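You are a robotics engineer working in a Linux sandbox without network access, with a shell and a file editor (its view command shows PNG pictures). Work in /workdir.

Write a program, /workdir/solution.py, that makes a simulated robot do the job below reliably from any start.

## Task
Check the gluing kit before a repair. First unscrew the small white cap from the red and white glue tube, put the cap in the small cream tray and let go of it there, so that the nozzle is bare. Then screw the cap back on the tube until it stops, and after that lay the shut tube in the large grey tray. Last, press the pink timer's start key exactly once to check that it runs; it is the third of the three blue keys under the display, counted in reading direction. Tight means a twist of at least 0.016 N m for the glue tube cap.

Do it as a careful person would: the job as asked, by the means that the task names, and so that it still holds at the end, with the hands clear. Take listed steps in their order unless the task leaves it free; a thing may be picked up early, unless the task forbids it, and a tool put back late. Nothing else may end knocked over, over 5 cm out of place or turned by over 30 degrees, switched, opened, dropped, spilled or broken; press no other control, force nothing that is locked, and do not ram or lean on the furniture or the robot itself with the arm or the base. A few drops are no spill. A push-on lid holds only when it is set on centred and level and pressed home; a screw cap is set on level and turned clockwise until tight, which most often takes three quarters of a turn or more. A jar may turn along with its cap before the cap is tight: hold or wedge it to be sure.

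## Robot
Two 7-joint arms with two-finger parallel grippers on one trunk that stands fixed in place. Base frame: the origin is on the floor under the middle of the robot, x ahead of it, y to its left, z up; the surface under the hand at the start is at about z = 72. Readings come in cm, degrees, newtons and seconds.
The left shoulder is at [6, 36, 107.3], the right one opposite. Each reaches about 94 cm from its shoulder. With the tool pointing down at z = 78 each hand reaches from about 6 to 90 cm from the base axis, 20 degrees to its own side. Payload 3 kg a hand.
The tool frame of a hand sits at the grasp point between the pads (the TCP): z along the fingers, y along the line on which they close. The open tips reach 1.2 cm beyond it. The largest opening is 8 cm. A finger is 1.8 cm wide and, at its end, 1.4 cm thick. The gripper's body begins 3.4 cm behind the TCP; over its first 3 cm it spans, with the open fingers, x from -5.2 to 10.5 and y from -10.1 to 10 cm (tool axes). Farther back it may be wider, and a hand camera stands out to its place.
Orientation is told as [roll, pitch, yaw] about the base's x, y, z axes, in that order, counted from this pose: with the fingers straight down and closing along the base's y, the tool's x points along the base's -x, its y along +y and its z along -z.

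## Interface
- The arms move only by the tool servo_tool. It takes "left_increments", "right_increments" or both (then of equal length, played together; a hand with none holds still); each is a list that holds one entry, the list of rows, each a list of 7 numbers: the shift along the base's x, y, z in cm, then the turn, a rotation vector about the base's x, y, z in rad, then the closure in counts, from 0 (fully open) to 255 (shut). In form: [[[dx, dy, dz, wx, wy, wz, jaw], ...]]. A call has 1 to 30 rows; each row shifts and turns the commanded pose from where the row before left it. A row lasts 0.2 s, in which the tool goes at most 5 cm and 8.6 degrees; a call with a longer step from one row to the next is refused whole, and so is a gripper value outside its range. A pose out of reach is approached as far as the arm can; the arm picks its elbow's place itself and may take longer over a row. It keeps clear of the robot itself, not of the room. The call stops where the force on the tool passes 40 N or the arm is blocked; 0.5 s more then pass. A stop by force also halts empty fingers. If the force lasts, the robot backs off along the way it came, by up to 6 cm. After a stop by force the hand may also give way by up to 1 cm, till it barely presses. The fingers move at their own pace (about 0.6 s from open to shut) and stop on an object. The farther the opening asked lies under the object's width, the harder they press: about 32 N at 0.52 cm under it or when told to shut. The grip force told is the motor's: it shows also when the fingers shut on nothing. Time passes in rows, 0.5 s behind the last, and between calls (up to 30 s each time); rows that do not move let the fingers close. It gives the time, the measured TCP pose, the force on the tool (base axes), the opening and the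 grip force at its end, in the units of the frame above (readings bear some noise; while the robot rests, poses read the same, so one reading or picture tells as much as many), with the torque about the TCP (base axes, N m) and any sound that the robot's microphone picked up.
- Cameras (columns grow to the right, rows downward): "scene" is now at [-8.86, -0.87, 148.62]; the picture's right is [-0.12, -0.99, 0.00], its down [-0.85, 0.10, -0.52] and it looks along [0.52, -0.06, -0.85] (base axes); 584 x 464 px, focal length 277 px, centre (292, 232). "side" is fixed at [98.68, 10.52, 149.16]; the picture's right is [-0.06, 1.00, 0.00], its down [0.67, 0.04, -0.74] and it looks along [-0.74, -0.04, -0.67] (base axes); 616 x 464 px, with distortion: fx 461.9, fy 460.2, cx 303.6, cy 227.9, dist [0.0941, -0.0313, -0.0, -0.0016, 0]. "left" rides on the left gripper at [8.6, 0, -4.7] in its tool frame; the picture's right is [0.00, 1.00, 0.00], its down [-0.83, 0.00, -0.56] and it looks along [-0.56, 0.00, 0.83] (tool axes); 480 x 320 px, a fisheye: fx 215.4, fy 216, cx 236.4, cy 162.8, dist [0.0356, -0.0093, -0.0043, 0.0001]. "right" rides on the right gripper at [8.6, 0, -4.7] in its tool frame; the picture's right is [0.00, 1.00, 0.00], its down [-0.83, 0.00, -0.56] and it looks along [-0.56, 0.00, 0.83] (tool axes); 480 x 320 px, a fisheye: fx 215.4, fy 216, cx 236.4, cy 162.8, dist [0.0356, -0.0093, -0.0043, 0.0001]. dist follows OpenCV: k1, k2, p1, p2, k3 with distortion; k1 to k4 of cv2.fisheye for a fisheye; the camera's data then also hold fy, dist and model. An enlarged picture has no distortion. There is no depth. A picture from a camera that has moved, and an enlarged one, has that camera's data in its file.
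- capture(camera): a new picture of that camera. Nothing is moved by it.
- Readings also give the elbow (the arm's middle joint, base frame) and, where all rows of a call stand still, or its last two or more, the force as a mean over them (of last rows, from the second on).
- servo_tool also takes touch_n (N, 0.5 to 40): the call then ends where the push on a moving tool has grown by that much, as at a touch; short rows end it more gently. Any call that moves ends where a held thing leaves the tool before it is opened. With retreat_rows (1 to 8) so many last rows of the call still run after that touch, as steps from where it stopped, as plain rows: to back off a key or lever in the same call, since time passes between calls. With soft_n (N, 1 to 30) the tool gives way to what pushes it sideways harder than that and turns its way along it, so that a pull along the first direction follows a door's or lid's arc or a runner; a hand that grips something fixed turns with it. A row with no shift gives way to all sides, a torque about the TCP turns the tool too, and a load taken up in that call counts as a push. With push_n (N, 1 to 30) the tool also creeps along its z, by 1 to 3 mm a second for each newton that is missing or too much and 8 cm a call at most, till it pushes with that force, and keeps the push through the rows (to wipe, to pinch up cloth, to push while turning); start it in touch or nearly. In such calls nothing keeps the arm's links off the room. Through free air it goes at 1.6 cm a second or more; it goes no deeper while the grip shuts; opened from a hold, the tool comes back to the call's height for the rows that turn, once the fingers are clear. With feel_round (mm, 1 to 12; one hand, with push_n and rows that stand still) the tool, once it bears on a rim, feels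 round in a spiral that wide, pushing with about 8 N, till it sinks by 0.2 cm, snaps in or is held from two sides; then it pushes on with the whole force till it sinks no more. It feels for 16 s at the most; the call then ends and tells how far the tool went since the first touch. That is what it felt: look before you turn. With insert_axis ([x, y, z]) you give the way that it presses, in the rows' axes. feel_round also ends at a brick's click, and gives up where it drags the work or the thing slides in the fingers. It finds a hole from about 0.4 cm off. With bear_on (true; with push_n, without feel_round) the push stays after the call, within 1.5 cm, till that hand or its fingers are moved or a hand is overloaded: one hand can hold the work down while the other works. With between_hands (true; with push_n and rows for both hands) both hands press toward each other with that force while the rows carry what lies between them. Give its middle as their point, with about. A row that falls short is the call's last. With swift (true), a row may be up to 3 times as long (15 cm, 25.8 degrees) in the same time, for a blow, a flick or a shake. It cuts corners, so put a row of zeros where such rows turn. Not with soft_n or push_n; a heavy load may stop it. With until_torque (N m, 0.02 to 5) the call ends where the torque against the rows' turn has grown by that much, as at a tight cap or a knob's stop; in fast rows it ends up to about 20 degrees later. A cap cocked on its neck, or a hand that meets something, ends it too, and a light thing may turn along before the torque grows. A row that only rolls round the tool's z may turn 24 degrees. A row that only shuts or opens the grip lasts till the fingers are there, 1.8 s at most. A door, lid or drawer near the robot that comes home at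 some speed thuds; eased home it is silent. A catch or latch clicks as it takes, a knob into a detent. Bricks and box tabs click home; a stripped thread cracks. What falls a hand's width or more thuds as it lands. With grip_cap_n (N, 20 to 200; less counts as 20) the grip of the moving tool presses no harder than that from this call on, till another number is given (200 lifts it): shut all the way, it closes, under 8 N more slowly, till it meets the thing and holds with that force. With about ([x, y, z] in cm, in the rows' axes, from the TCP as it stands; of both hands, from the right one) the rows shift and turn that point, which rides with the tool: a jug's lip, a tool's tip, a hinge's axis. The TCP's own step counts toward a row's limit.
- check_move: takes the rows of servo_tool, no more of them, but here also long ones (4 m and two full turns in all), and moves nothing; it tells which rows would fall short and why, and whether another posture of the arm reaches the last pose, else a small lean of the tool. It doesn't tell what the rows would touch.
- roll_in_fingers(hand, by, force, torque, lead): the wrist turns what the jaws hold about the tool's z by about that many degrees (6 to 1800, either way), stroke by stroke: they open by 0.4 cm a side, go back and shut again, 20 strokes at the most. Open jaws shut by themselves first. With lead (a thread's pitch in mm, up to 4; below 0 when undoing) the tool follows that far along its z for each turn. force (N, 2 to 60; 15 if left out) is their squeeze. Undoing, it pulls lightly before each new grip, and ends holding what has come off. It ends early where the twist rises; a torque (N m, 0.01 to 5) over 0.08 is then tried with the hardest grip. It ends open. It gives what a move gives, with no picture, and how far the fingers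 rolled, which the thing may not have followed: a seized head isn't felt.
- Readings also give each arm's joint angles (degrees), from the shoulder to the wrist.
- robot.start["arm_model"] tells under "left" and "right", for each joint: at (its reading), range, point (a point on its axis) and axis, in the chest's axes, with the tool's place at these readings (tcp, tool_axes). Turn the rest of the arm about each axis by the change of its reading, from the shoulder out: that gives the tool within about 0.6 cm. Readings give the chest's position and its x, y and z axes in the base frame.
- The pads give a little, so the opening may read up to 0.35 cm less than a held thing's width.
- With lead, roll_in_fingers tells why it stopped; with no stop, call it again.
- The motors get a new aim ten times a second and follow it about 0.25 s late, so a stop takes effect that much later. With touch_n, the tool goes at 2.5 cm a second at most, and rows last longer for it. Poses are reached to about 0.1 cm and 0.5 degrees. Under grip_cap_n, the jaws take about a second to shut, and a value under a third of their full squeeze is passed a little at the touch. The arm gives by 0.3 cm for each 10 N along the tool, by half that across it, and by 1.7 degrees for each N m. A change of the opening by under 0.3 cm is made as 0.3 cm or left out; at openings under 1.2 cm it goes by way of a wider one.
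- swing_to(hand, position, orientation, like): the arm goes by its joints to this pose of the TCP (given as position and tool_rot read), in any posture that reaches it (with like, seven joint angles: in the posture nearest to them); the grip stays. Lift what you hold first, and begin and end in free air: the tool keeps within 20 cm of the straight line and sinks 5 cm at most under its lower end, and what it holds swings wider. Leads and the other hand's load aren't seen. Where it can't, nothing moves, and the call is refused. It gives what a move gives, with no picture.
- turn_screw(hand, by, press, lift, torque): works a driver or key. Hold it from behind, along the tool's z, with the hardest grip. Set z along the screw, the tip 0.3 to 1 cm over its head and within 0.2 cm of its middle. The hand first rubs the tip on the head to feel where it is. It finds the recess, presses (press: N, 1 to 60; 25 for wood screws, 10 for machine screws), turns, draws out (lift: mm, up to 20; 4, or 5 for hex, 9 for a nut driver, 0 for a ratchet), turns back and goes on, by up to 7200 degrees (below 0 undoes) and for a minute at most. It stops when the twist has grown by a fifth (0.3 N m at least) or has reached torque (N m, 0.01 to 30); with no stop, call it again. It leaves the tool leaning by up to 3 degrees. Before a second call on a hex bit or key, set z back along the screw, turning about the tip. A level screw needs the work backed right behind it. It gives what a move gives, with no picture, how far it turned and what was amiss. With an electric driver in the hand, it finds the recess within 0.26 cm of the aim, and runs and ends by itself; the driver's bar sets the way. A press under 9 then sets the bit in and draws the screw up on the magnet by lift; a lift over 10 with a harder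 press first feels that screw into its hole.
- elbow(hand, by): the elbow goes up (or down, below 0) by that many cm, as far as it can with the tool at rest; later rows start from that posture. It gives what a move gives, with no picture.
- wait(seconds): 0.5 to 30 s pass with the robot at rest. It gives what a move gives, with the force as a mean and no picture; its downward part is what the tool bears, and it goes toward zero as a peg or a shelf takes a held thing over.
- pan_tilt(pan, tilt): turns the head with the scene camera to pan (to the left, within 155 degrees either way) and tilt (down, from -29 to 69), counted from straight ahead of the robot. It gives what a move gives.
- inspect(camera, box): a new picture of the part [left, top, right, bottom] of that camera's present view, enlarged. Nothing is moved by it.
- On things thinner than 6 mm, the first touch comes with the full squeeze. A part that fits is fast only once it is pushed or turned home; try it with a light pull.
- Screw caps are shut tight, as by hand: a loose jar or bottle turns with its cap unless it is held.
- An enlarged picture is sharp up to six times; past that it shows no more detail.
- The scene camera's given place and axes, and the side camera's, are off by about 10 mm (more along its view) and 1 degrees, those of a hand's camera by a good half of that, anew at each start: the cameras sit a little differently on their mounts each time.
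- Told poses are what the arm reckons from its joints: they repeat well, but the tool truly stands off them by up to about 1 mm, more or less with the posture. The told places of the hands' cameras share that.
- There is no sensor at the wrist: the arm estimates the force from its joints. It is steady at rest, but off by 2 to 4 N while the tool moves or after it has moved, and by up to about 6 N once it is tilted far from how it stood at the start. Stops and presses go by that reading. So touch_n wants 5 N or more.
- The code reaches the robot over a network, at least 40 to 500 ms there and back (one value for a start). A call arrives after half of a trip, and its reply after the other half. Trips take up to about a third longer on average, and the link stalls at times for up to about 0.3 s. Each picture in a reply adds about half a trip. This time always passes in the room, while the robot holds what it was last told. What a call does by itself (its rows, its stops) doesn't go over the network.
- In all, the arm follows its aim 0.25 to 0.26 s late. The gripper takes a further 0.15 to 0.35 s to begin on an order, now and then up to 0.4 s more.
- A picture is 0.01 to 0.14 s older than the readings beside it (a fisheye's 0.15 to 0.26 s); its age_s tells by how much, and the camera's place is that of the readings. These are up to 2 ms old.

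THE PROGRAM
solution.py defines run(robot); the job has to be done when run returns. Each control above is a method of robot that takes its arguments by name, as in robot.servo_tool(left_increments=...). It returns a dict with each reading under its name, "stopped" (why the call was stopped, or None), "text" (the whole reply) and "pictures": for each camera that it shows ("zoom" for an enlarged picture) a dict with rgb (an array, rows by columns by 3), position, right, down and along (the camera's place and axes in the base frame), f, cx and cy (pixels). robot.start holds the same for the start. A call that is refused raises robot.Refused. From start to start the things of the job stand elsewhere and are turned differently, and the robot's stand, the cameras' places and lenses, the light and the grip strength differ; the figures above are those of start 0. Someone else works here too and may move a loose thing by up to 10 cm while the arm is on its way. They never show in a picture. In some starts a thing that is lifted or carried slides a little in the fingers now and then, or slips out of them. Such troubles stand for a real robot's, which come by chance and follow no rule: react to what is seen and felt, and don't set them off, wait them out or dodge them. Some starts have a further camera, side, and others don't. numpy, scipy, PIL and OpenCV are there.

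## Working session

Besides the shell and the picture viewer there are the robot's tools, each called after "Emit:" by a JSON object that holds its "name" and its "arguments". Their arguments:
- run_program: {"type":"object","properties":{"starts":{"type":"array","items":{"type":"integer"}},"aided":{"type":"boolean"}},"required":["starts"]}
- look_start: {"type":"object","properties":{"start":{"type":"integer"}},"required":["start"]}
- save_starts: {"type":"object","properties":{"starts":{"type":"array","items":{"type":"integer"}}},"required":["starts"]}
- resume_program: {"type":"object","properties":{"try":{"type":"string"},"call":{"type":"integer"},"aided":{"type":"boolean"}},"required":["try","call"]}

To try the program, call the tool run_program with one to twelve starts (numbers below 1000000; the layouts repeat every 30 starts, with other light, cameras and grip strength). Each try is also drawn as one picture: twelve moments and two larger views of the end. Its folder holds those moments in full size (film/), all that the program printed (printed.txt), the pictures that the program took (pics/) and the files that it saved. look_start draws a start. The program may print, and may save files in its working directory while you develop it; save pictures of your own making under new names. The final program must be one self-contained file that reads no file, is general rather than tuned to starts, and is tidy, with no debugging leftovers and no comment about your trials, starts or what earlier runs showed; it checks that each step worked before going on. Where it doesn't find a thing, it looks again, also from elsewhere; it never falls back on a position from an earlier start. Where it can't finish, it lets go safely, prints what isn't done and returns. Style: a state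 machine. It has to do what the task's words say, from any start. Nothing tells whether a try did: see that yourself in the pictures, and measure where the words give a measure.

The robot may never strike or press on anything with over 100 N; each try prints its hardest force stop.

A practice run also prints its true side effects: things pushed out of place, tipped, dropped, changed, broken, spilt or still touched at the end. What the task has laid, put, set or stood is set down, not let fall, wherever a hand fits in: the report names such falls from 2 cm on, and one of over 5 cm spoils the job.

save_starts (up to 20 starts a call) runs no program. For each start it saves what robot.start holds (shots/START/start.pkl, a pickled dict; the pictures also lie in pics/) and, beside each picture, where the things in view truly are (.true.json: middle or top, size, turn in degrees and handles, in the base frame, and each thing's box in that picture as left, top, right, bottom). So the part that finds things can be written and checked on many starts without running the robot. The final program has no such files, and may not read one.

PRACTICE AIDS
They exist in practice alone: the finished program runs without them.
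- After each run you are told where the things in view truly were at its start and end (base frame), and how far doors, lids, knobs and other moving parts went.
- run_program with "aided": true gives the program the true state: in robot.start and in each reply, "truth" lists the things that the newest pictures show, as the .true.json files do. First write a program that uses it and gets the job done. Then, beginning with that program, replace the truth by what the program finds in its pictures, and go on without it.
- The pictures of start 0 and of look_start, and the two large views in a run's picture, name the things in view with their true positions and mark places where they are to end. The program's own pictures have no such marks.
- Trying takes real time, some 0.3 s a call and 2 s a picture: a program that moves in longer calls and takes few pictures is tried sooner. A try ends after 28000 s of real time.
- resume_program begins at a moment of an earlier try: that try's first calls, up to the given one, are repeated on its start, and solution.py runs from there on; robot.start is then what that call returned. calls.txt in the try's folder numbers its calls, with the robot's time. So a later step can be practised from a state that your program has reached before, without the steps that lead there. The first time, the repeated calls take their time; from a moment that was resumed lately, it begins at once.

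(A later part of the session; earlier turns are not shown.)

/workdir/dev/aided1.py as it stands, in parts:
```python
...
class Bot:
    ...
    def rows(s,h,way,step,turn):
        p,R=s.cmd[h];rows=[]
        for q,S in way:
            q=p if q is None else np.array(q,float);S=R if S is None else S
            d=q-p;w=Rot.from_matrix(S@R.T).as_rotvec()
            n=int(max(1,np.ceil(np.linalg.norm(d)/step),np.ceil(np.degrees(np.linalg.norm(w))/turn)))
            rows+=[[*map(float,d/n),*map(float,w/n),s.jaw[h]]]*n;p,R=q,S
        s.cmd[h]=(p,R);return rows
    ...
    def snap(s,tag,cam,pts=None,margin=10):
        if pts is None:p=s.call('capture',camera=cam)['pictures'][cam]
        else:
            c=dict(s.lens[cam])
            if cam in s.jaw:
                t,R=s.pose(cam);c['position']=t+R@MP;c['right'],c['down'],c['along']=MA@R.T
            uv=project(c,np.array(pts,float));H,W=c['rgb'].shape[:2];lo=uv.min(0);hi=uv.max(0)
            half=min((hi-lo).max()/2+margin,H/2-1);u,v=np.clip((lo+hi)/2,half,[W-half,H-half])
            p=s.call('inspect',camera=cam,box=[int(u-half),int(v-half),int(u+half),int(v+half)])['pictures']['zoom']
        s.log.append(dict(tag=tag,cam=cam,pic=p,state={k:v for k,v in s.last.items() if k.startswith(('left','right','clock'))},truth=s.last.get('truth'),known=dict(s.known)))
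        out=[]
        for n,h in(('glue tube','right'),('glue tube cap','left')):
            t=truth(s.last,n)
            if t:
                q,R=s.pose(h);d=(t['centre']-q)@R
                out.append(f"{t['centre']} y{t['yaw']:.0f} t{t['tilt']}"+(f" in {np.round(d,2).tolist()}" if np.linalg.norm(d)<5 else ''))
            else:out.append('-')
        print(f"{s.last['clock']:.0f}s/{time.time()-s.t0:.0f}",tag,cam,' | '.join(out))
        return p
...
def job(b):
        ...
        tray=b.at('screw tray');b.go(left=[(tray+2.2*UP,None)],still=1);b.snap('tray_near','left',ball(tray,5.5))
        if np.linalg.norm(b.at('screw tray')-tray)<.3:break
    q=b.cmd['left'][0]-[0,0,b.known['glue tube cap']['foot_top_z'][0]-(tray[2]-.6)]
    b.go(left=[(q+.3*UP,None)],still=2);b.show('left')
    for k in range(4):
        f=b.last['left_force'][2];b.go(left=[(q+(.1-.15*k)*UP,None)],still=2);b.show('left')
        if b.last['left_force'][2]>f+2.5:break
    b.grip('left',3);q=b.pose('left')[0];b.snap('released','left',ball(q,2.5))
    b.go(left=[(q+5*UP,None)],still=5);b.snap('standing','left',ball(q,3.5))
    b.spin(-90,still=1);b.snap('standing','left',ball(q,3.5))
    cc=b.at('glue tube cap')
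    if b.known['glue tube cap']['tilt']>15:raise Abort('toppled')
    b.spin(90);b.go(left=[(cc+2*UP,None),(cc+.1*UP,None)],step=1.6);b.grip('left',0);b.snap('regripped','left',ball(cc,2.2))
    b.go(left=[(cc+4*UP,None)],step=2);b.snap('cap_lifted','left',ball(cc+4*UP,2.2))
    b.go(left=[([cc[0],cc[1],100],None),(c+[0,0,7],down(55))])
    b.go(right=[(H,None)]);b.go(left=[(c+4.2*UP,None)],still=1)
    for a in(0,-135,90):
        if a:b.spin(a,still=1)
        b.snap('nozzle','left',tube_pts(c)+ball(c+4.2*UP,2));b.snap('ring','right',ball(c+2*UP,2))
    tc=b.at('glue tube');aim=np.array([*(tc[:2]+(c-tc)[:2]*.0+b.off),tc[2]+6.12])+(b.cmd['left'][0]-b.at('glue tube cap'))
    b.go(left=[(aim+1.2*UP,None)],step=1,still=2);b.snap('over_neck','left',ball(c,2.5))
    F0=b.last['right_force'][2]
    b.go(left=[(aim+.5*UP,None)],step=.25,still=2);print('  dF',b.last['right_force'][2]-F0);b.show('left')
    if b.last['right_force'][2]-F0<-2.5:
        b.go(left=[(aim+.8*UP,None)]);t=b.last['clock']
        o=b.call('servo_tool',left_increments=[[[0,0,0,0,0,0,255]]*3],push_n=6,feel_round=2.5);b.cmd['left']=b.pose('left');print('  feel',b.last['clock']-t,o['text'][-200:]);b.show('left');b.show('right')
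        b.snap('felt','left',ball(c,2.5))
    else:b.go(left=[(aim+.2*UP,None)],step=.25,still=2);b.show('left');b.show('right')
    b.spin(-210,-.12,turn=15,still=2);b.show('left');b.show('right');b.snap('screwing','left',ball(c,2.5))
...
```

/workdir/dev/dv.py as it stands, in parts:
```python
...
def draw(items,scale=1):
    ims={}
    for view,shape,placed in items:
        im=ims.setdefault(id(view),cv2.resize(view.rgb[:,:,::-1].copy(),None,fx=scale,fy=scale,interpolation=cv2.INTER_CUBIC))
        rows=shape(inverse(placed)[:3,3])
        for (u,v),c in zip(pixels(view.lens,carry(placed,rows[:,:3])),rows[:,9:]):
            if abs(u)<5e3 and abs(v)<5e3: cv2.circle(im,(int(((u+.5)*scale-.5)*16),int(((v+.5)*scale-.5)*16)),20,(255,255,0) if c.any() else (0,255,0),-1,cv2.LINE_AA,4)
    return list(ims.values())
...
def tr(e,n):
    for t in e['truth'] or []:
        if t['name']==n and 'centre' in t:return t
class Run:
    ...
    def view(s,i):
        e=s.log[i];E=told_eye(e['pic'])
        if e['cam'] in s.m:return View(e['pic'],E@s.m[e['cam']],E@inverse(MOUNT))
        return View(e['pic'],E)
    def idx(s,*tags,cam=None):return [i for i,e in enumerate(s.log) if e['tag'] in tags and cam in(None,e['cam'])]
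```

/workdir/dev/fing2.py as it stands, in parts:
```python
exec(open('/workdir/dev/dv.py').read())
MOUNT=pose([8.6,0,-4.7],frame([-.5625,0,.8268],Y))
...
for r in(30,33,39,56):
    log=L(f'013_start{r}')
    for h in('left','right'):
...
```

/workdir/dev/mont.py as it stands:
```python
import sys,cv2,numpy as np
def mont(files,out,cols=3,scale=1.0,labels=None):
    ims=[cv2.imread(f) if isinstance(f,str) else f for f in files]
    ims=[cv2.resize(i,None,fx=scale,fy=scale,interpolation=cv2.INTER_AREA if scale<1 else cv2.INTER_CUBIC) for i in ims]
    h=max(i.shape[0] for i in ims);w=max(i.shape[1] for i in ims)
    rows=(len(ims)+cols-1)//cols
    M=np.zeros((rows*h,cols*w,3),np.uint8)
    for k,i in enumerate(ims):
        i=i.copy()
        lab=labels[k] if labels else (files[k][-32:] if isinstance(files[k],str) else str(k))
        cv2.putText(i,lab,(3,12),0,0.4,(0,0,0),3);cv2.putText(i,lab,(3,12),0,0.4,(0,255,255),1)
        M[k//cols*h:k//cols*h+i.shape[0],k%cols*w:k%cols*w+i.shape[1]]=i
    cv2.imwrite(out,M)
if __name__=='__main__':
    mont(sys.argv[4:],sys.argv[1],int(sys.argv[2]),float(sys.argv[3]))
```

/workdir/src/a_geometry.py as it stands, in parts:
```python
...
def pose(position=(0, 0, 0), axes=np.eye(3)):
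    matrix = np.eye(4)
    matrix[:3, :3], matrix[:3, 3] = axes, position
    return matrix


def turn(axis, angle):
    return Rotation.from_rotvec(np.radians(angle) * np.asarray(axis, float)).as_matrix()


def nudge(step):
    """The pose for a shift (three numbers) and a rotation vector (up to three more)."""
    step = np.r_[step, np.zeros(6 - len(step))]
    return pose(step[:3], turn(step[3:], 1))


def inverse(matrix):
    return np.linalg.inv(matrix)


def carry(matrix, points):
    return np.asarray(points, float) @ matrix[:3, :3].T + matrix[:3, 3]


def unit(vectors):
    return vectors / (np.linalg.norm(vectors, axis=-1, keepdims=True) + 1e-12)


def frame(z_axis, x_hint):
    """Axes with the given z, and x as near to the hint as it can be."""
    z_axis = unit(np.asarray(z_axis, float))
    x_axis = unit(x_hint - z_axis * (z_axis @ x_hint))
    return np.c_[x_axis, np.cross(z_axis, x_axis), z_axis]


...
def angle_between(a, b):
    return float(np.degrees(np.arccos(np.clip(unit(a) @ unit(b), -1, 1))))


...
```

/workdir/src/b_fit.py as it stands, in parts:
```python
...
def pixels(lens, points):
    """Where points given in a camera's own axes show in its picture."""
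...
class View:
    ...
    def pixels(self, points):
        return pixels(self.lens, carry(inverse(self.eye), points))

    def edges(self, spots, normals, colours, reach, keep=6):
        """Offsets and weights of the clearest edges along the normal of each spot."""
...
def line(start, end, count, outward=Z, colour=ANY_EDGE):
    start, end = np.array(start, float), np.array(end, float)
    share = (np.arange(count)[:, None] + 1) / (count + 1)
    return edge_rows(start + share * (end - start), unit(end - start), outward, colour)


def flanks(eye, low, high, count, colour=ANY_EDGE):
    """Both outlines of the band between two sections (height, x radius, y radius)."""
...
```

View /workdir/v/m1.png

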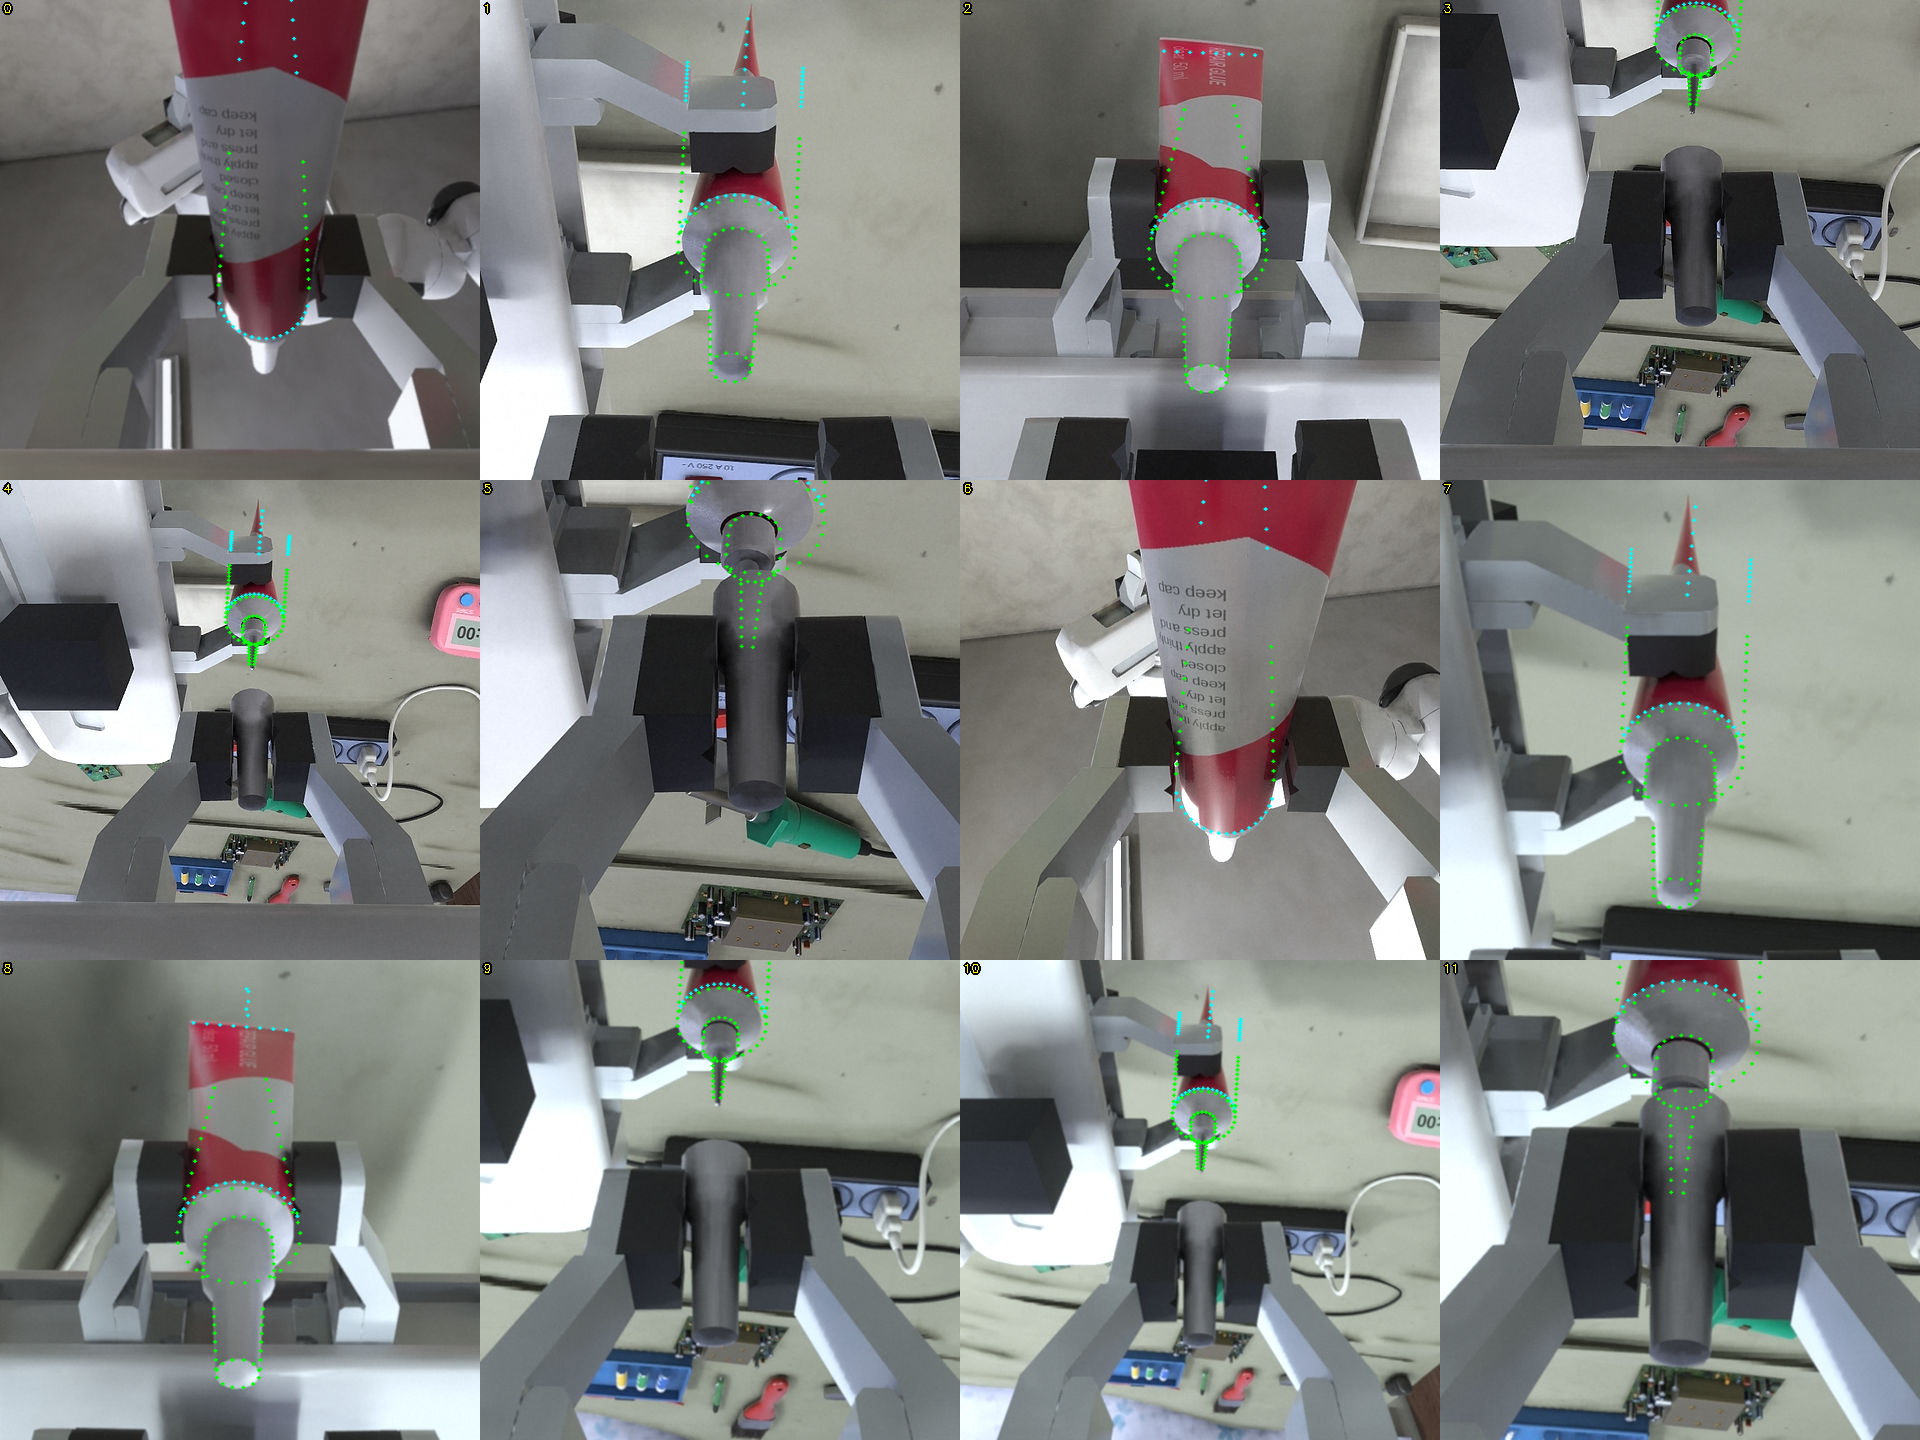

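```bash
cd /workdir; cat >> dev/dv.py <<'E'
def bundle(P,groups,free,widths=(6,5,4,4,3,3,2,2,1.5,1.5,1.2,1.2,1,1)):
    """groups: list of dict(items=[(view,shapefn(q,eye))],T=world pose,sp=spread)"""
    Q=lambda P:type('o',(),P);n=len(free);V=np.zeros((len(groups),6))
    for w in widths:
        H=np.zeros((n+6*len(groups),)*2);b=np.zeros(len(H))
        for i,g in enumerate(groups):
            v=V[i];g['sh']=[]
            for vw,fn in g['items']:
                pl=lambda v:inverse(vw.eye)@g['T']@nudge(v);T=pl(v);eye=inverse(T)[:3,3];rows=fn(Q(P),eye);px=lambda p,T=T:pixels(vw.lens,carry(T,p));s0=px(rows[:,:3])
                nm=unit(px(rows[:,:3]+.01*rows[:,3:6])-s0)@[[0,1],[-1,0]];nm*=np.where((nm*(px(rows[:,:3]+.01*rows[:,6:9])-s0)).sum(1)<0,-1,1)[:,None]
                J=[]
                for k in free:
                    r2=fn(Q({**P,k:P[k]+.002}),eye);J.append(((px(r2[:,:3])-s0)*nm).sum(1)/.002 if len(r2)==len(rows) else 0*s0[:,0])
                J=np.array(J+[((px(rows[:,:3],pl(v+.01*d))-s0)*nm).sum(1)/.01 for d in np.eye(6)]).T
                ins=((s0>3)&(s0<np.subtract(vw.rgb.shape[1::-1],4))).all(1);s0=s0.clip(-99,999)
                o,wt=vw.edges(s0,nm,rows[:,9:],16);m=wt*np.exp(-.5*(o/w)**2);t=m.max(1)*ins;ms=(m*o).sum(1)/(m.sum(1)+1e-9)
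                ix=np.r_[:n,n+6*i:n+6*i+6];H[np.ix_(ix,ix)]+=(J.T*t)@J/4;b[ix]+=(t*ms)@J/4;g['sh'].append(round(t.sum()/max(1,ins.sum()),2))
            ix=np.r_[n+6*i:n+6*i+6];sp=np.array(g['sp']);H[ix,ix]+=1/sp**2;b[ix]-=v/sp**2
        H[range(n),range(n)]+=1/.1**2
        d=np.linalg.solve(H,b)
        for j,k in enumerate(free):P[k]+=d[j]
        V+=d[n:].reshape(-1,6)
    sd=np.sqrt(np.diag(np.linalg.inv(H)))
    print(' '.join(f'{k}={P[k]:.3f}±{s:.3f}' for k,s in zip(free,sd)))
    for g,v in zip(groups,V):g['T']=g['T']@nudge(v)
def gdraw(P,g,scale=1):
    q=type('o',(),P);return draw([(vw,(lambda e,fn=fn:fn(q,e)),inverse(vw.eye)@g['T']) for vw,fn in g['items']],scale)
def gfit(P,g,sp=None):
    q=type('o',(),P);v,sh=fit(lambda v:[(vw,(lambda e,fn=fn:fn(q,e)),inverse(vw.eye)@g['T']@nudge(v)) for vw,fn in g['items']],sp or g['sp']);g['T']=g['T']@nudge(v);return v,sh
E
cat > dev/tub.py <<'E'
exec(open('/workdir/dev/dv.py').read())
P=dict(zw=-11.35,zt=-11.7,at=1.9,bt=.1,zr=-1.15,r=1.14,zs=-.95,rs=1.14,zc=-.7,rn=.43,nb=.2,nt=.075,nl=1.8,zcap=-.8,c0=.63,c1=1.1,c2=.45,c3=1.35,c4=.34,c5=3.15,bore=.48,a1=1.65,b1=.45,a2=1.4,b2=.8,ztop=0.)
def body(q,eye):
    return np.vstack([flanks(eye,(q.zw,q.bt,q.at),(-8,q.b1,q.a1),8,RED),flanks(eye,(-8,q.b1,q.a1),(-4.6,q.b2,q.a2),8),flanks(eye,(-4.6,q.b2,q.a2),(q.zr,q.r,q.r),10),
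      line((0,-q.at,q.zw),(0,q.at,q.zw),8,-Z,RED),arc(eye,q.zr,q.r,18,(-75,75),Z,RED)])
def shoulder(q,eye):
    return arc(eye,q.zs,q.rs,20,(80,280)) if eye[2]>3 else arc(eye,q.zs,q.rs,12,(-70,70))
def neck(q,eye):
    return np.vstack([arc(eye,q.zc,q.rn,8,(-80,80)),flanks(eye,(q.zc,q.rn,q.rn),(0,q.rn,q.rn),3),arc(eye,0,q.rn,10,(100,260)),flanks(eye,(.4,*[q.nb+(q.nt-q.nb)*.4/1.8]*2),(1.8,q.nt,q.nt),8),arc(eye,q.nl,q.nt,3,(150,210))])
def cap(q,eye,z=0):
    r=[flanks(eye,(0,q.c0,q.c0),(1.,q.c0,q.c0),6),flanks(eye,(1.7,q.c2,q.c2),(q.c5,q.c4,q.c4),8),arc(eye,q.c5,q.c4,12),arc(eye,0,q.c0,10,(-85,85))]
    r=np.vstack(r);r[:,2]+=z;return r
def ring(q,eye):return np.vstack([arc(eye,0,q.c0,20),arc(eye,0,q.bore,20,colour=DARK)])
capped=lambda q,e:np.vstack([body(q,e),shoulder(q,e),cap(q,e-q.zcap*Z,q.zcap)])
bare=lambda q,e:np.vstack([body(q,e),shoulder(q,e),neck(q,e)])
held=lambda q,e:np.vstack([body(q,e),shoulder(q,e)])
IN_A=pose([-3.0,0,.5],np.c_[Z,Y,-X]);G=[]
for r in(30,33,39,56):
    R=Run(f'013_start{r}');A=R.view(8);add=lambda n,ix,fn,T,sp,tn:G.append(dict(n=f'{r} {n}',items=[(R.view(i),fn) for i in ix],T=T,sp=sp,tr=tr(R.log[ix[0]],tn)))
    add('table',[3,4,5],capped,pose(tr(R.log[4],'glue tube')['centre'],frame(turn(Y,5)@-X,Z))@nudge([0,0,5.3]),[.2,.2,.3,1,1,4],'glue tube')
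    add('held',[8],held,A.tool@IN_A,[.2,.1,.3,1,2,4],'glue tube');gfit(P,G[-1]);T=G[-1]['T']
    add('capped',R.idx('capped'),capped,T,[.2,.2,.2,2,2,4],'glue tube');gfit(P,G[-1])
    if r==30:continue
    add('bare',R.idx('nozzle'),bare,G[-1]['T'],[.2,.2,.2,2,2,4],'glue tube')
    add('over',R.idx('over_neck'),bare,G[-1]['T'],[.1,.1,.1,1,1,2],'glue tube')
    i=R.idx('standing');add('stand',i,cap,pose(np.subtract(tr(R.log[i[0]],'glue tube cap')['centre'],1.6*Z)),[.2,.2,.2,3,3,1],'glue tube cap')
    for i in R.idx('nozzle'):
        add('ring',[i],cap,pose(np.subtract(tr(R.log[i],'glue tube cap')['centre'],1.6*Z)),[.2,.2,.2,2,2,1],'glue tube cap');G[-1]['items'].append((R.view(i+1),ring))
for g in G:gfit(P,g)
free=[k for k in P if k not in('zt','c1','c3','ztop')]
bundle(P,G,free)
for g in G:gfit(P,g)
bundle(P,G,free,(3,2,2,1.5,1,1,1))
for g in G:
    c=carry(g['T'],[0,0,-5.3] if g['tr']['name']=='glue tube' else [0,0,1.6]);print(g['n'],c-g['tr']['centre'],round(angle_between(g['T'][:3,2],Z),1),g['tr']['tilt'],g['sh'] and np.array(g['sh']))
ims=[]
for g in G:
    if g['n'].startswith('39'):ims+=gdraw(P,g)[:2]
mont(ims[:12],'v/m1.png',4,1)
E
python3 dev/tub.py
```

```text
zw=-11.941±0.029 at=1.713±0.012 bt=0.078±0.011 zr=-1.197±0.022 r=1.124±0.004 zs=-1.081±0.024 rs=1.128±0.006 zc=-0.654±0.030 rn=0.463±0.009 nb=0.005±0.019 nt=0.001±0.011 nl=1.916±0.038 zcap=-0.614±0.023 c0=0.669±0.002 c2=0.433±0.004 c4=0.341±0.003 c5=3.128±0.010 bore=0.504±0.002 a1=1.475±0.008 b1=0.464±0.013 a2=1.297±0.007 b2=0.808±0.012
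zw=-11.951±0.029 at=1.708±0.012 bt=0.066±0.005 zr=-1.203±0.022 r=1.127±0.004 zs=-1.102±0.024 rs=1.130±0.006 zc=-0.666±0.030 rn=0.461±0.009 nb=0.011±0.020 nt=-0.001±0.011 nl=1.893±0.040 zcap=-0.627±0.023 c0=0.669±0.002 c2=0.433±0.004 c4=0.341±0.003 c5=3.126±0.010 bore=0.504±0.002 a1=1.472±0.008 b1=0.472±0.010 a2=1.289±0.007 b2=0.805±0.011
30 table [ 0.154 -0.252 -0.206] 83.2 85 [0.54 0.57 0.52]
30 held [0.068 0.199 0.282] 0.6 1 [0.48]
30 capped [-0.077  0.065 -0.156] 0.9 1 [0.14 0.31 0.6  0.39]
33 table [ 0.152 -0.108 -0.134] 84.3 85 [0.53 0.38 0.48]
33 held [-0.082  0.277  0.672] 1.0 2 [0.55]
33 capped [-0.164 -0.079 -0.209] 2.3 2 [0.23 0.42 0.42 0.47]
33 bare [-0.212  0.084 -0.267] 2.0 1 [0.36 0.62 0.38]
33 over [-0.24   0.054 -0.107] 3.0 1 [0.36]
33 stand [-0.172 -0.126 -0.097] 2.5 3 [0.5  0.37]
33 ring [-0.045 -0.019 -0.099] 3.8 2 [0.41 0.73]
33 ring [-0.036 -0.147 -0.163] 4.7 2 [0.33 0.79]
33 ring [ 0.03  -0.079 -0.152] 3.2 2 [0.49 0.79]
39 table [ 0.216 -0.147  0.006] 85.2 85 [0.47 0.55 0.48]
39 held [-0.021  0.084  0.423] 0.7 0 [0.57]
39 capped [-0.072 -0.031 -0.228] 0.3 0 [0.26 0.38 0.58 0.4 ]
39 bare [-0.025 -0.122 -0.212] 1.0 1 [0.4  0.55 0.41]
39 over [-0.024 -0.031 -0.174] 1.0 1 [0.44]
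39 stand [-0.088 -0.104 -0.054] 0.4 0 [0.52 0.65]
39 ring [ 0.067 -0.059 -0.157] 1.5 1 [0.47 0.75]
39 ring [-0.016 -0.044 -0.113] 3.0 0 [0.29 0.75]
39 ring [ 0.127 -0.044 -0.202] 1.7 1 [0.58 0.82]
56 table [ 0.172  0.192 -0.078] 83.6 85 [0.54 0.5  0.48]
56 held [-0.01   0.253  0.621] 2.1 3 [0.53]
56 capped [-0.044  0.15  -0.21 ] 3.8 3 [0.24 0.45 0.56 0.21]
56 bare [-0.048  0.21  -0.278] 4.3 3 [0.41 0.56 0.46]
56 over [-0.154  0.092 -0.16 ] 2.9 3 [0.49]
56 stand [-0.065  0.093 -0.13 ] 0.3 0 [0.51 0.59]
56 ring [-0.037 -0.006 -0.108] 2.3 0 [0.42 0.6 ]
56 ring [-0.058 -0.182 -0.25 ] 1.8 0 [0.47 0.63]
56 ring [-0.076 -0.001 -0.09 ] 2.8 0 [0.41 0.56]
```

View /workdir/v/m1.png

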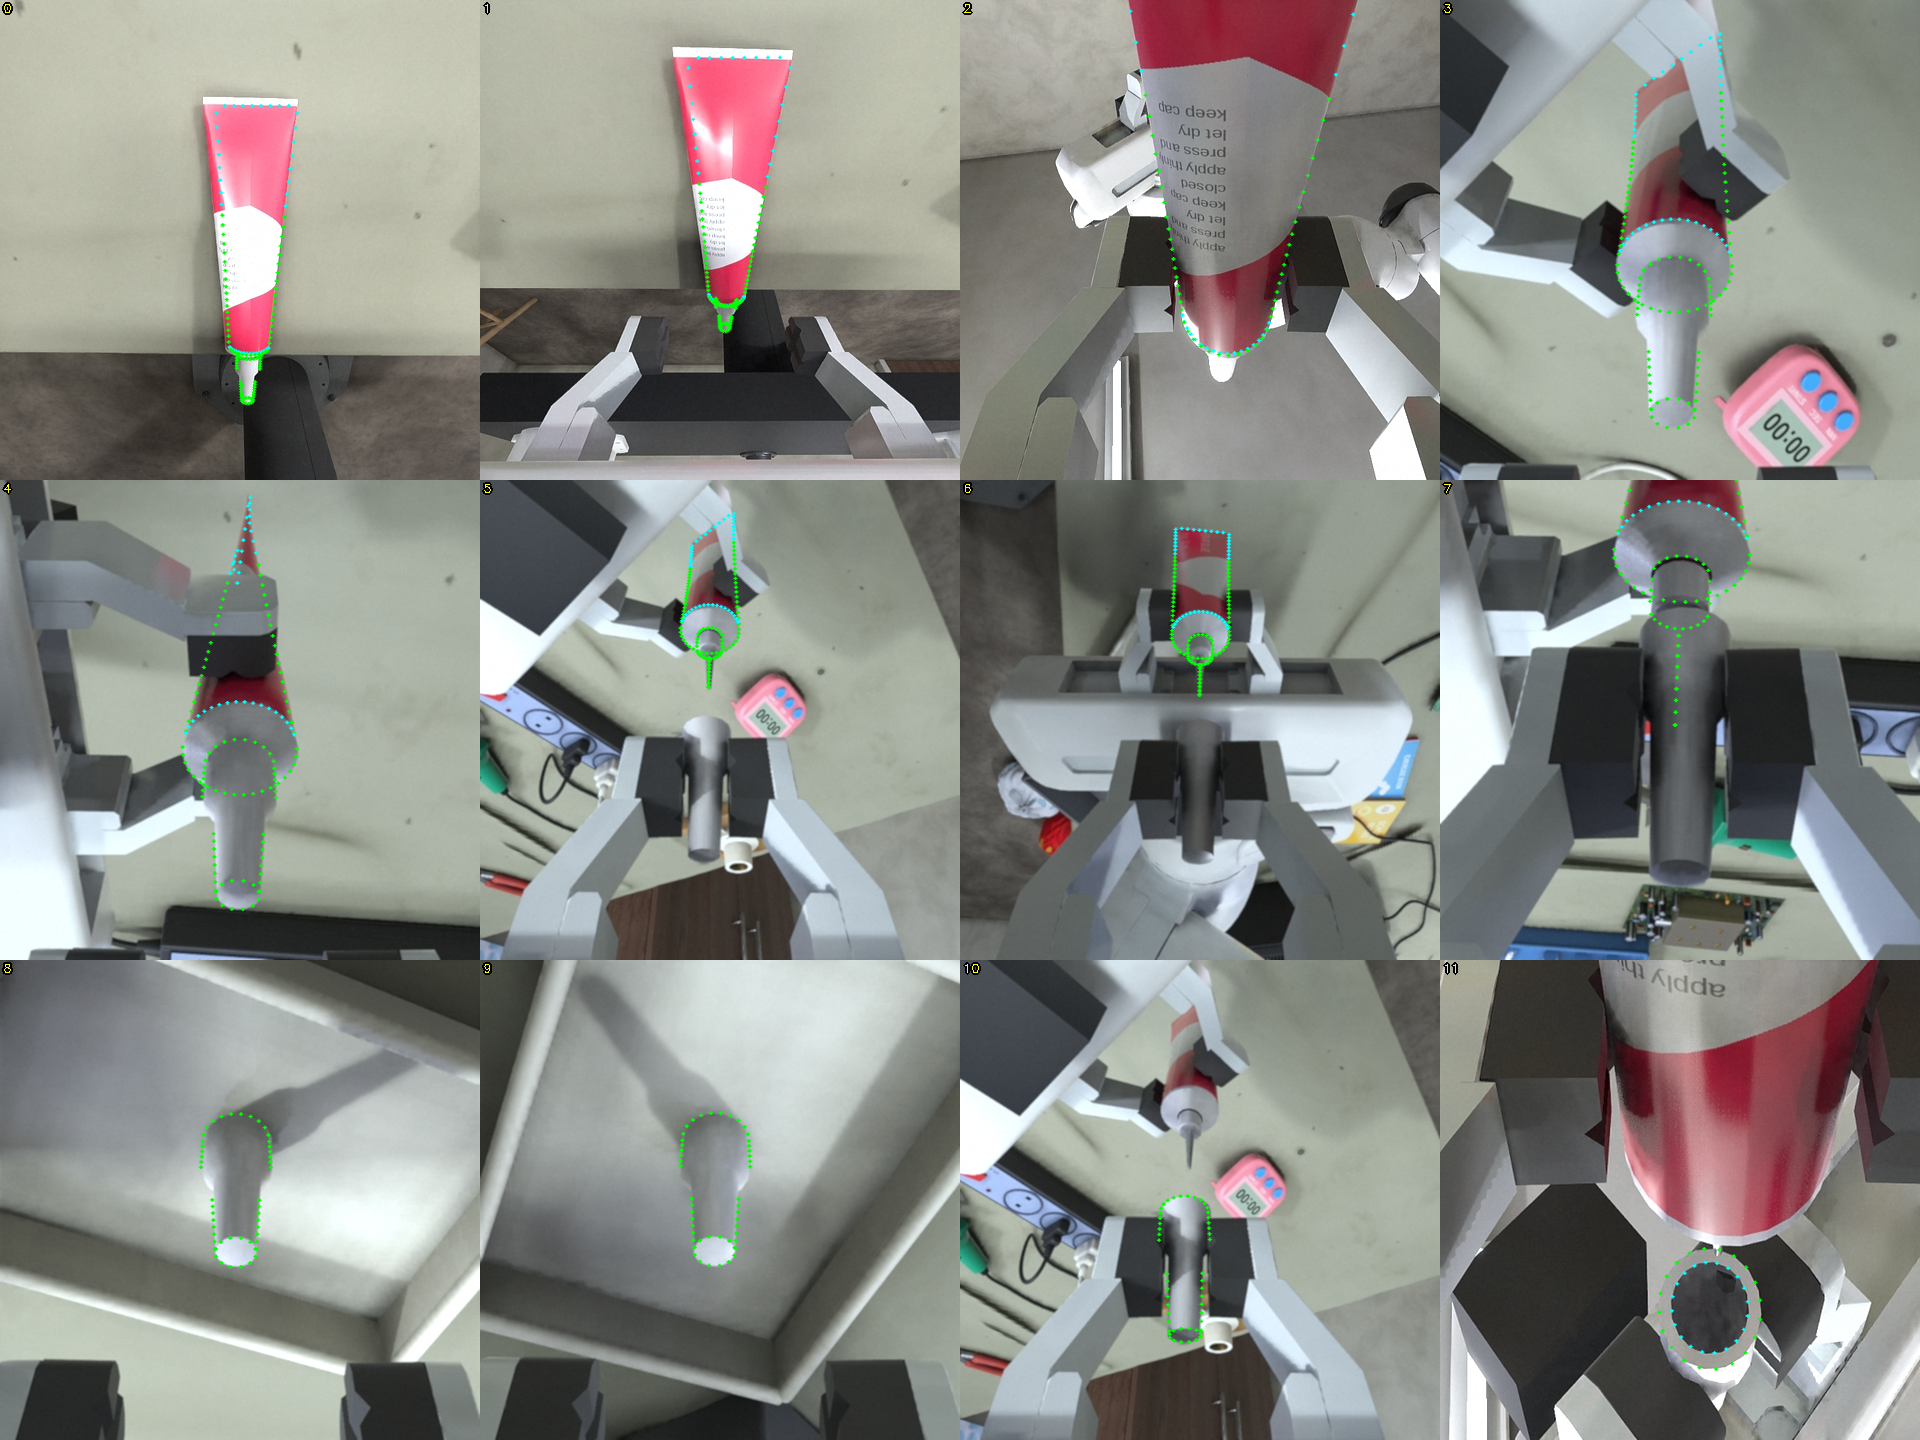

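```bash
cd /workdir; python3 - <<'E'
s=open('dev/tub.py').read()
import re
s=re.sub(r"P=dict\(zw.*\n","P=dict(zw=-11.9,at=1.95,bt=.07,zr=-1.2,r=1.127,zs=-1.1,rs=1.13,zc=-.66,rn=.45,nb=.2,nt=.075,nl=1.85,zcap=-.63,c0=.669,c2=.433,c4=.341,c5=3.126,bore=.504,a1=1.66,b1=.47,a2=1.38,b2=.805)\n",s)
s=s.replace("('zt','c1','c3','ztop')","('nb','nt')").replace("nudge([0,0,5.3])","nudge([0,0,5.2])").replace("[0,0,-5.3]","[0,0,-5.2]").replace("bundle(P,G,free)\n","bundle(P,G,free,(3,3,3,2,2,2,1.5,1))\n")
s=s.replace("if g['n'].startswith('39'):ims+=gdraw(P,g)[:2]","if g['n'] in('39 table','39 held','56 capped','33 held','56 held','56 table'):ims+=gdraw(P,g)[-2:]")
s=s.replace("    c=carry(g['T']","    if 'ring' in g['n']:continue\n    c=carry(g['T']").replace("ims[:12],'v/m1.png',4,1","ims[:8],'v/m1.png',4,.9")
open('dev/tub.py','w').write(s)
E
python3 dev/tub.py
```

```text
zw=-11.933±0.029 at=1.949±0.014 bt=0.078±0.007 zr=-1.204±0.022 r=1.122±0.004 zs=-1.077±0.024 rs=1.128±0.006 zc=-0.652±0.030 rn=0.459±0.009 nl=1.762±0.034 zcap=-0.627±0.023 c0=0.669±0.002 c2=0.428±0.004 c4=0.341±0.003 c5=3.124±0.010 bore=0.504±0.002 a1=1.648±0.009 b1=0.436±0.008 a2=1.397±0.008 b2=0.781±0.011
zw=-11.934±0.029 at=1.962±0.014 bt=0.073±0.007 zr=-1.197±0.021 r=1.122±0.004 zs=-1.060±0.024 rs=1.130±0.006 zc=-0.636±0.030 rn=0.468±0.009 nl=1.768±0.034 zcap=-0.619±0.023 c0=0.668±0.002 c2=0.431±0.004 c4=0.341±0.003 c5=3.122±0.010 bore=0.504±0.002 a1=1.653±0.009 b1=0.421±0.006 a2=1.415±0.008 b2=0.777±0.010
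30 table [ 0.071 -0.115 -0.077] 84.5 85 [0.67 0.69 0.6 ]
30 held [0.005 0.596 0.64 ] 4.7 1 [0.5]
30 capped [-0.095  0.071 -0.066] 1.1 1 [0.17 0.3  0.43 0.38]
33 table [ 0.087  0.026 -0.047] 84.9 85 [0.67 0.41 0.63]
33 held [-0.189  0.699  1.088] 5.9 2 [0.53]
33 capped [-0.266 -0.1   -0.125] 2.2 2 [0.18 0.45 0.35 0.46]
33 bare [-0.309  0.048 -0.19 ] 2.1 1 [0.42 0.43 0.45]
33 over [-0.235  0.024 -0.051] 2.6 1 [0.35]
33 stand [-0.172 -0.125 -0.094] 2.5 3 [0.5  0.37]
39 table [ 0.142 -0.019  0.021] 85.1 85 [0.55 0.69 0.66]
39 held [-0.124  0.49   0.918] 3.9 0 [0.52]
39 capped [-0.177 -0.053 -0.147] 1.3 0 [0.3  0.38 0.42 0.38]
39 bare [-0.122 -0.138 -0.154] 1.4 1 [0.4  0.46 0.46]
39 over [-0.043 -0.134 -0.1  ] 0.6 1 [0.45]
39 stand [-0.089 -0.103 -0.051] 0.3 0 [0.52 0.66]
56 table [0.087 0.046 0.032] 84.9 85 [0.67 0.62 0.6 ]
56 held [-0.094  0.39   1.008] 2.8 3 [0.41]
56 capped [-0.156  0.134 -0.107] 3.9 3 [0.28 0.44 0.43 0.2 ]
56 bare [-0.146  0.146 -0.207] 3.5 3 [0.44 0.49 0.5 ]
56 over [-0.177  0.157 -0.101] 4.0 3 [0.46]
56 stand [-0.066  0.095 -0.127] 0.3 0 [0.52 0.6 ]
```

View /workdir/v/m1.png

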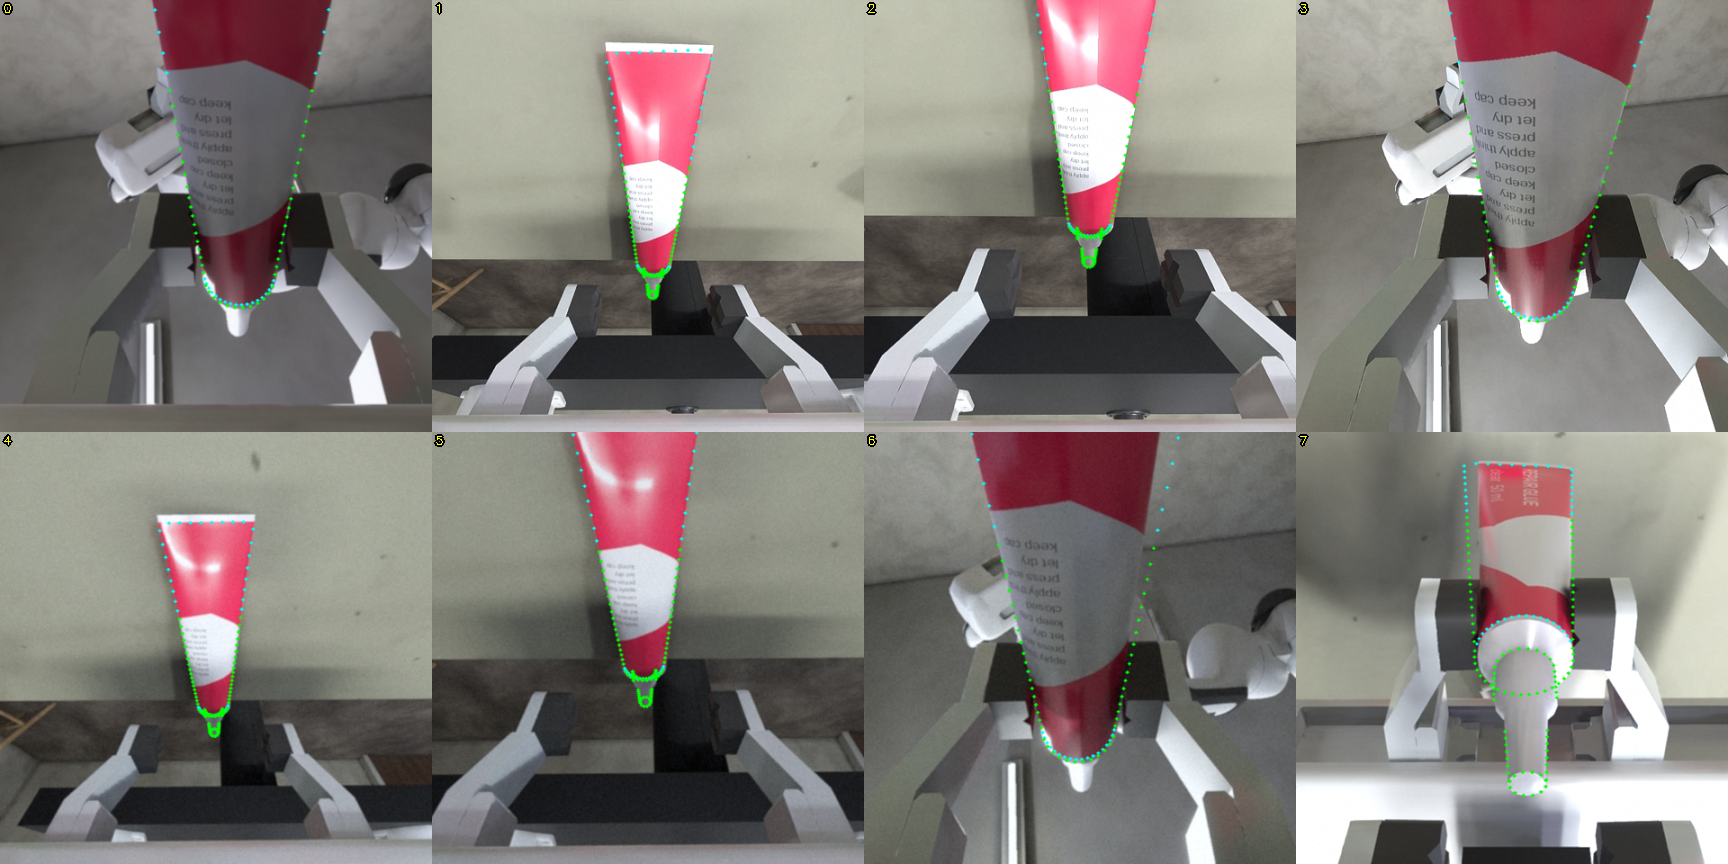

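```bash
cd /workdir; cat > dev/tub.py <<'E'
exec(open('/workdir/dev/dv.py').read())
P0=dict(zw=-11.9,at=1.95,bt=.07,zr=-1.2,r=1.2,rx=1.2,zs=-1.06,zc=-.65,rn=.46,nb=.2,nt=.075,nl=1.8,zcap=-.62,c0=.669,c2=.431,c4=.341,c5=3.124,bore=.504,a1=1.66,b1=.45,a2=1.41,b2=.8)
def ell(rows,q):rows=rows.copy();rows[:,[0,3]]*=q.rx/q.r;return rows
def body(q,eye):
    return np.vstack([flanks(eye,(q.zw,q.bt,q.at),(-8,q.b1,q.a1),8,RED),flanks(eye,(-8,q.b1,q.a1),(-4.6,q.b2,q.a2),8),flanks(eye,(-4.6,q.b2,q.a2),(q.zr,q.rx,q.r),10),
      line((0,-q.at,q.zw),(0,q.at,q.zw),8,-Z,RED),ell(arc(eye,q.zr,q.r,18,(-75,75),Z,RED),q)])
def shoulder(q,eye):
    return ell(arc(eye,q.zs,q.r,20,(80,280)) if eye[2]>3 else arc(eye,q.zs,q.r,12,(-70,70)),q)
def neck(q,eye):
    return np.vstack([arc(eye,q.zc,q.rn,8,(-80,80)),flanks(eye,(q.zc,q.rn,q.rn),(0,q.rn,q.rn),3),arc(eye,0,q.rn,10,(100,260)),flanks(eye,(.4,*[q.nb+(q.nt-q.nb)*.4/1.8]*2),(1.8,q.nt,q.nt),8),arc(eye,q.nl,q.nt,3,(150,210))])
def cap(q,eye,z=0):
    r=[flanks(eye,(0,q.c0,q.c0),(1.,q.c0,q.c0),6),flanks(eye,(1.7,q.c2,q.c2),(q.c5,q.c4,q.c4),8),arc(eye,q.c5,q.c4,12),arc(eye,0,q.c0,10,(-85,85))]
    r=np.vstack(r);r[:,2]+=z;return r
capped=lambda q,e:np.vstack([body(q,e),shoulder(q,e),cap(q,e-q.zcap*Z,q.zcap)])
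bare=lambda q,e:np.vstack([body(q,e),shoulder(q,e),neck(q,e)])
held=lambda q,e:np.vstack([body(q,e),shoulder(q,e)])
IN_A=pose([-3.0,0,.5],np.c_[Z,Y,-X]);ims=[];GT=[]
def rep(G):
    for g in G:c=carry(g['T'],[0,0,-5.2]);print('  ',g['n'],c-g['tr']['centre'],round(angle_between(g['T'][:3,2],Z),1),g['tr']['tilt'],np.array(g['sh']))
for r in(30,33,39,56):
    G=[];P={**P0,'at':1.71,'a1':1.47,'a2':1.29,'r':1.13,'rx':1.13}
    R=Run(f'013_start{r}');A=R.view(8);add=lambda n,ix,fn,T,sp,tn='glue tube':G.append(dict(n=f'{r} {n}',items=[(R.view(i),fn) for i in ix],T=T,sp=sp,tr=tr(R.log[ix[0]],tn)))
    add('table',[3,4,5],capped,pose(tr(R.log[4],'glue tube')['centre'],frame(turn(Y,5)@-X,Z))@nudge([0,0,5.2]),[.2,.2,.3,1,1,4]);GT.append(G.pop());gfit(P0,GT[-1])
    add('held',[8],held,A.tool@IN_A,[.2,.1,.3,1,2,4]);gfit(P,G[-1]);T=G[-1]['T']
    add('capped',R.idx('capped'),capped,T,[.2,.2,.2,2,2,4]);gfit(P,G[-1]);G[0]['T']=G[1]['T'].copy();G[0]['sp']=[.1,.1,.1,.4,.4,1]
    if r!=30:
        add('bare',R.idx('nozzle'),bare,G[-1]['T'],[.2,.2,.2,2,2,4]);gfit(P,G[-1])
        add('over',R.idx('over_neck'),bare,G[-1]['T'],[.1,.1,.1,1,1,2]);gfit(P,G[-1])
    bundle(P,G,'zw at zr r rx zs zcap a1 b1 a2 b2 zc rn nl'.split(),(4,3,3,3,2,2,2,1.5,1,1));rep(G);print(R.log[8]['state']['right_finger_gap'],R.log[8]['state']['right_grasp_force'])
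    if r==56:ims+=gdraw(P,G[0])+gdraw(P,G[1])[1:]
bundle(P0,GT,'zw at zr r zs zcap a1 a2'.split(),(4,3,3,3,2,2,2,1.5,1,1));rep(GT)
mont(ims[:8],'v/m1.png',4,.9)
E
python3 dev/tub.py | sed 's/±[0-9.]*//g'
```

```text
zw=-11.857 at=1.697 zr=-1.099 r=1.093 rx=1.130 zs=-0.947 zcap=-0.504 a1=1.475 b1=0.467 a2=1.263 b2=0.847 zc=-0.650 rn=0.460 nl=1.800
   30 held [ 0.053  0.078 -0.03 ] 1.1 1 [0.47]
   30 capped [-0.072  0.067 -0.174] 0.9 1 [0.19 0.29 0.67 0.4 ]
2.34 19.0
zw=-12.099 at=1.724 zr=-1.217 r=1.090 rx=1.132 zs=-1.044 zcap=-0.607 a1=1.483 b1=0.454 a2=1.245 b2=0.774 zc=-0.583 rn=0.451 nl=1.843
   33 held [-0.025  0.037 -0.037] 2.5 2 [0.52]
   33 capped [-0.165 -0.076 -0.13 ] 2.3 2 [0.25 0.39 0.53 0.44]
   33 bare [-0.21   0.058 -0.184] 1.6 1 [0.49 0.63 0.45]
   33 over [-0.169 -0.038 -0.116] 1.7 1 [0.35]
2.35 18.1
zw=-11.981 at=1.704 zr=-1.193 r=1.100 rx=1.130 zs=-0.993 zcap=-0.588 a1=1.484 b1=0.459 a2=1.266 b2=0.765 zc=-0.600 rn=0.472 nl=1.836
   39 held [-0.009 -0.086 -0.059] 0.8 0 [0.51]
   39 capped [-0.071 -0.043 -0.168] 0.2 0 [0.3  0.38 0.62 0.44]
   39 bare [-0.023 -0.126 -0.184] 0.6 1 [0.45 0.6  0.47]
   39 over [-0.024 -0.115 -0.177] 0.6 1 [0.44]
2.34 18.6
zw=-11.925 at=1.698 zr=-1.236 r=1.094 rx=1.120 zs=-1.035 zcap=-0.621 a1=1.466 b1=0.467 a2=1.246 b2=0.796 zc=-0.646 rn=0.469 nl=1.792
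   56 held [ 0.011  0.007 -0.136] 3.8 3 [0.51]
   56 capped [-0.042  0.145 -0.115] 3.8 3 [0.28 0.44 0.61 0.21]
   56 bare [-0.038  0.167 -0.199] 3.4 3 [0.48 0.64 0.51]
   56 over [-0.13   0.128 -0.127] 3.5 3 [0.47]
2.27 20.4
zw=-11.910 at=1.992 zr=-1.149 r=1.198 zs=-1.152 zcap=-0.444 a1=1.677 a2=1.450
   30 table [ 0.087 -0.115 -0.197] 84.3 85 [0.79 0.76 0.71]
   33 table [ 0.119  0.023 -0.162] 84.7 85 [0.78 0.43 0.72]
   39 table [ 0.166 -0.038 -0.107] 84.8 85 [0.57 0.76 0.75]
   56 table [ 0.106  0.052 -0.098] 84.7 85 [0.79 0.68 0.7 ]
```

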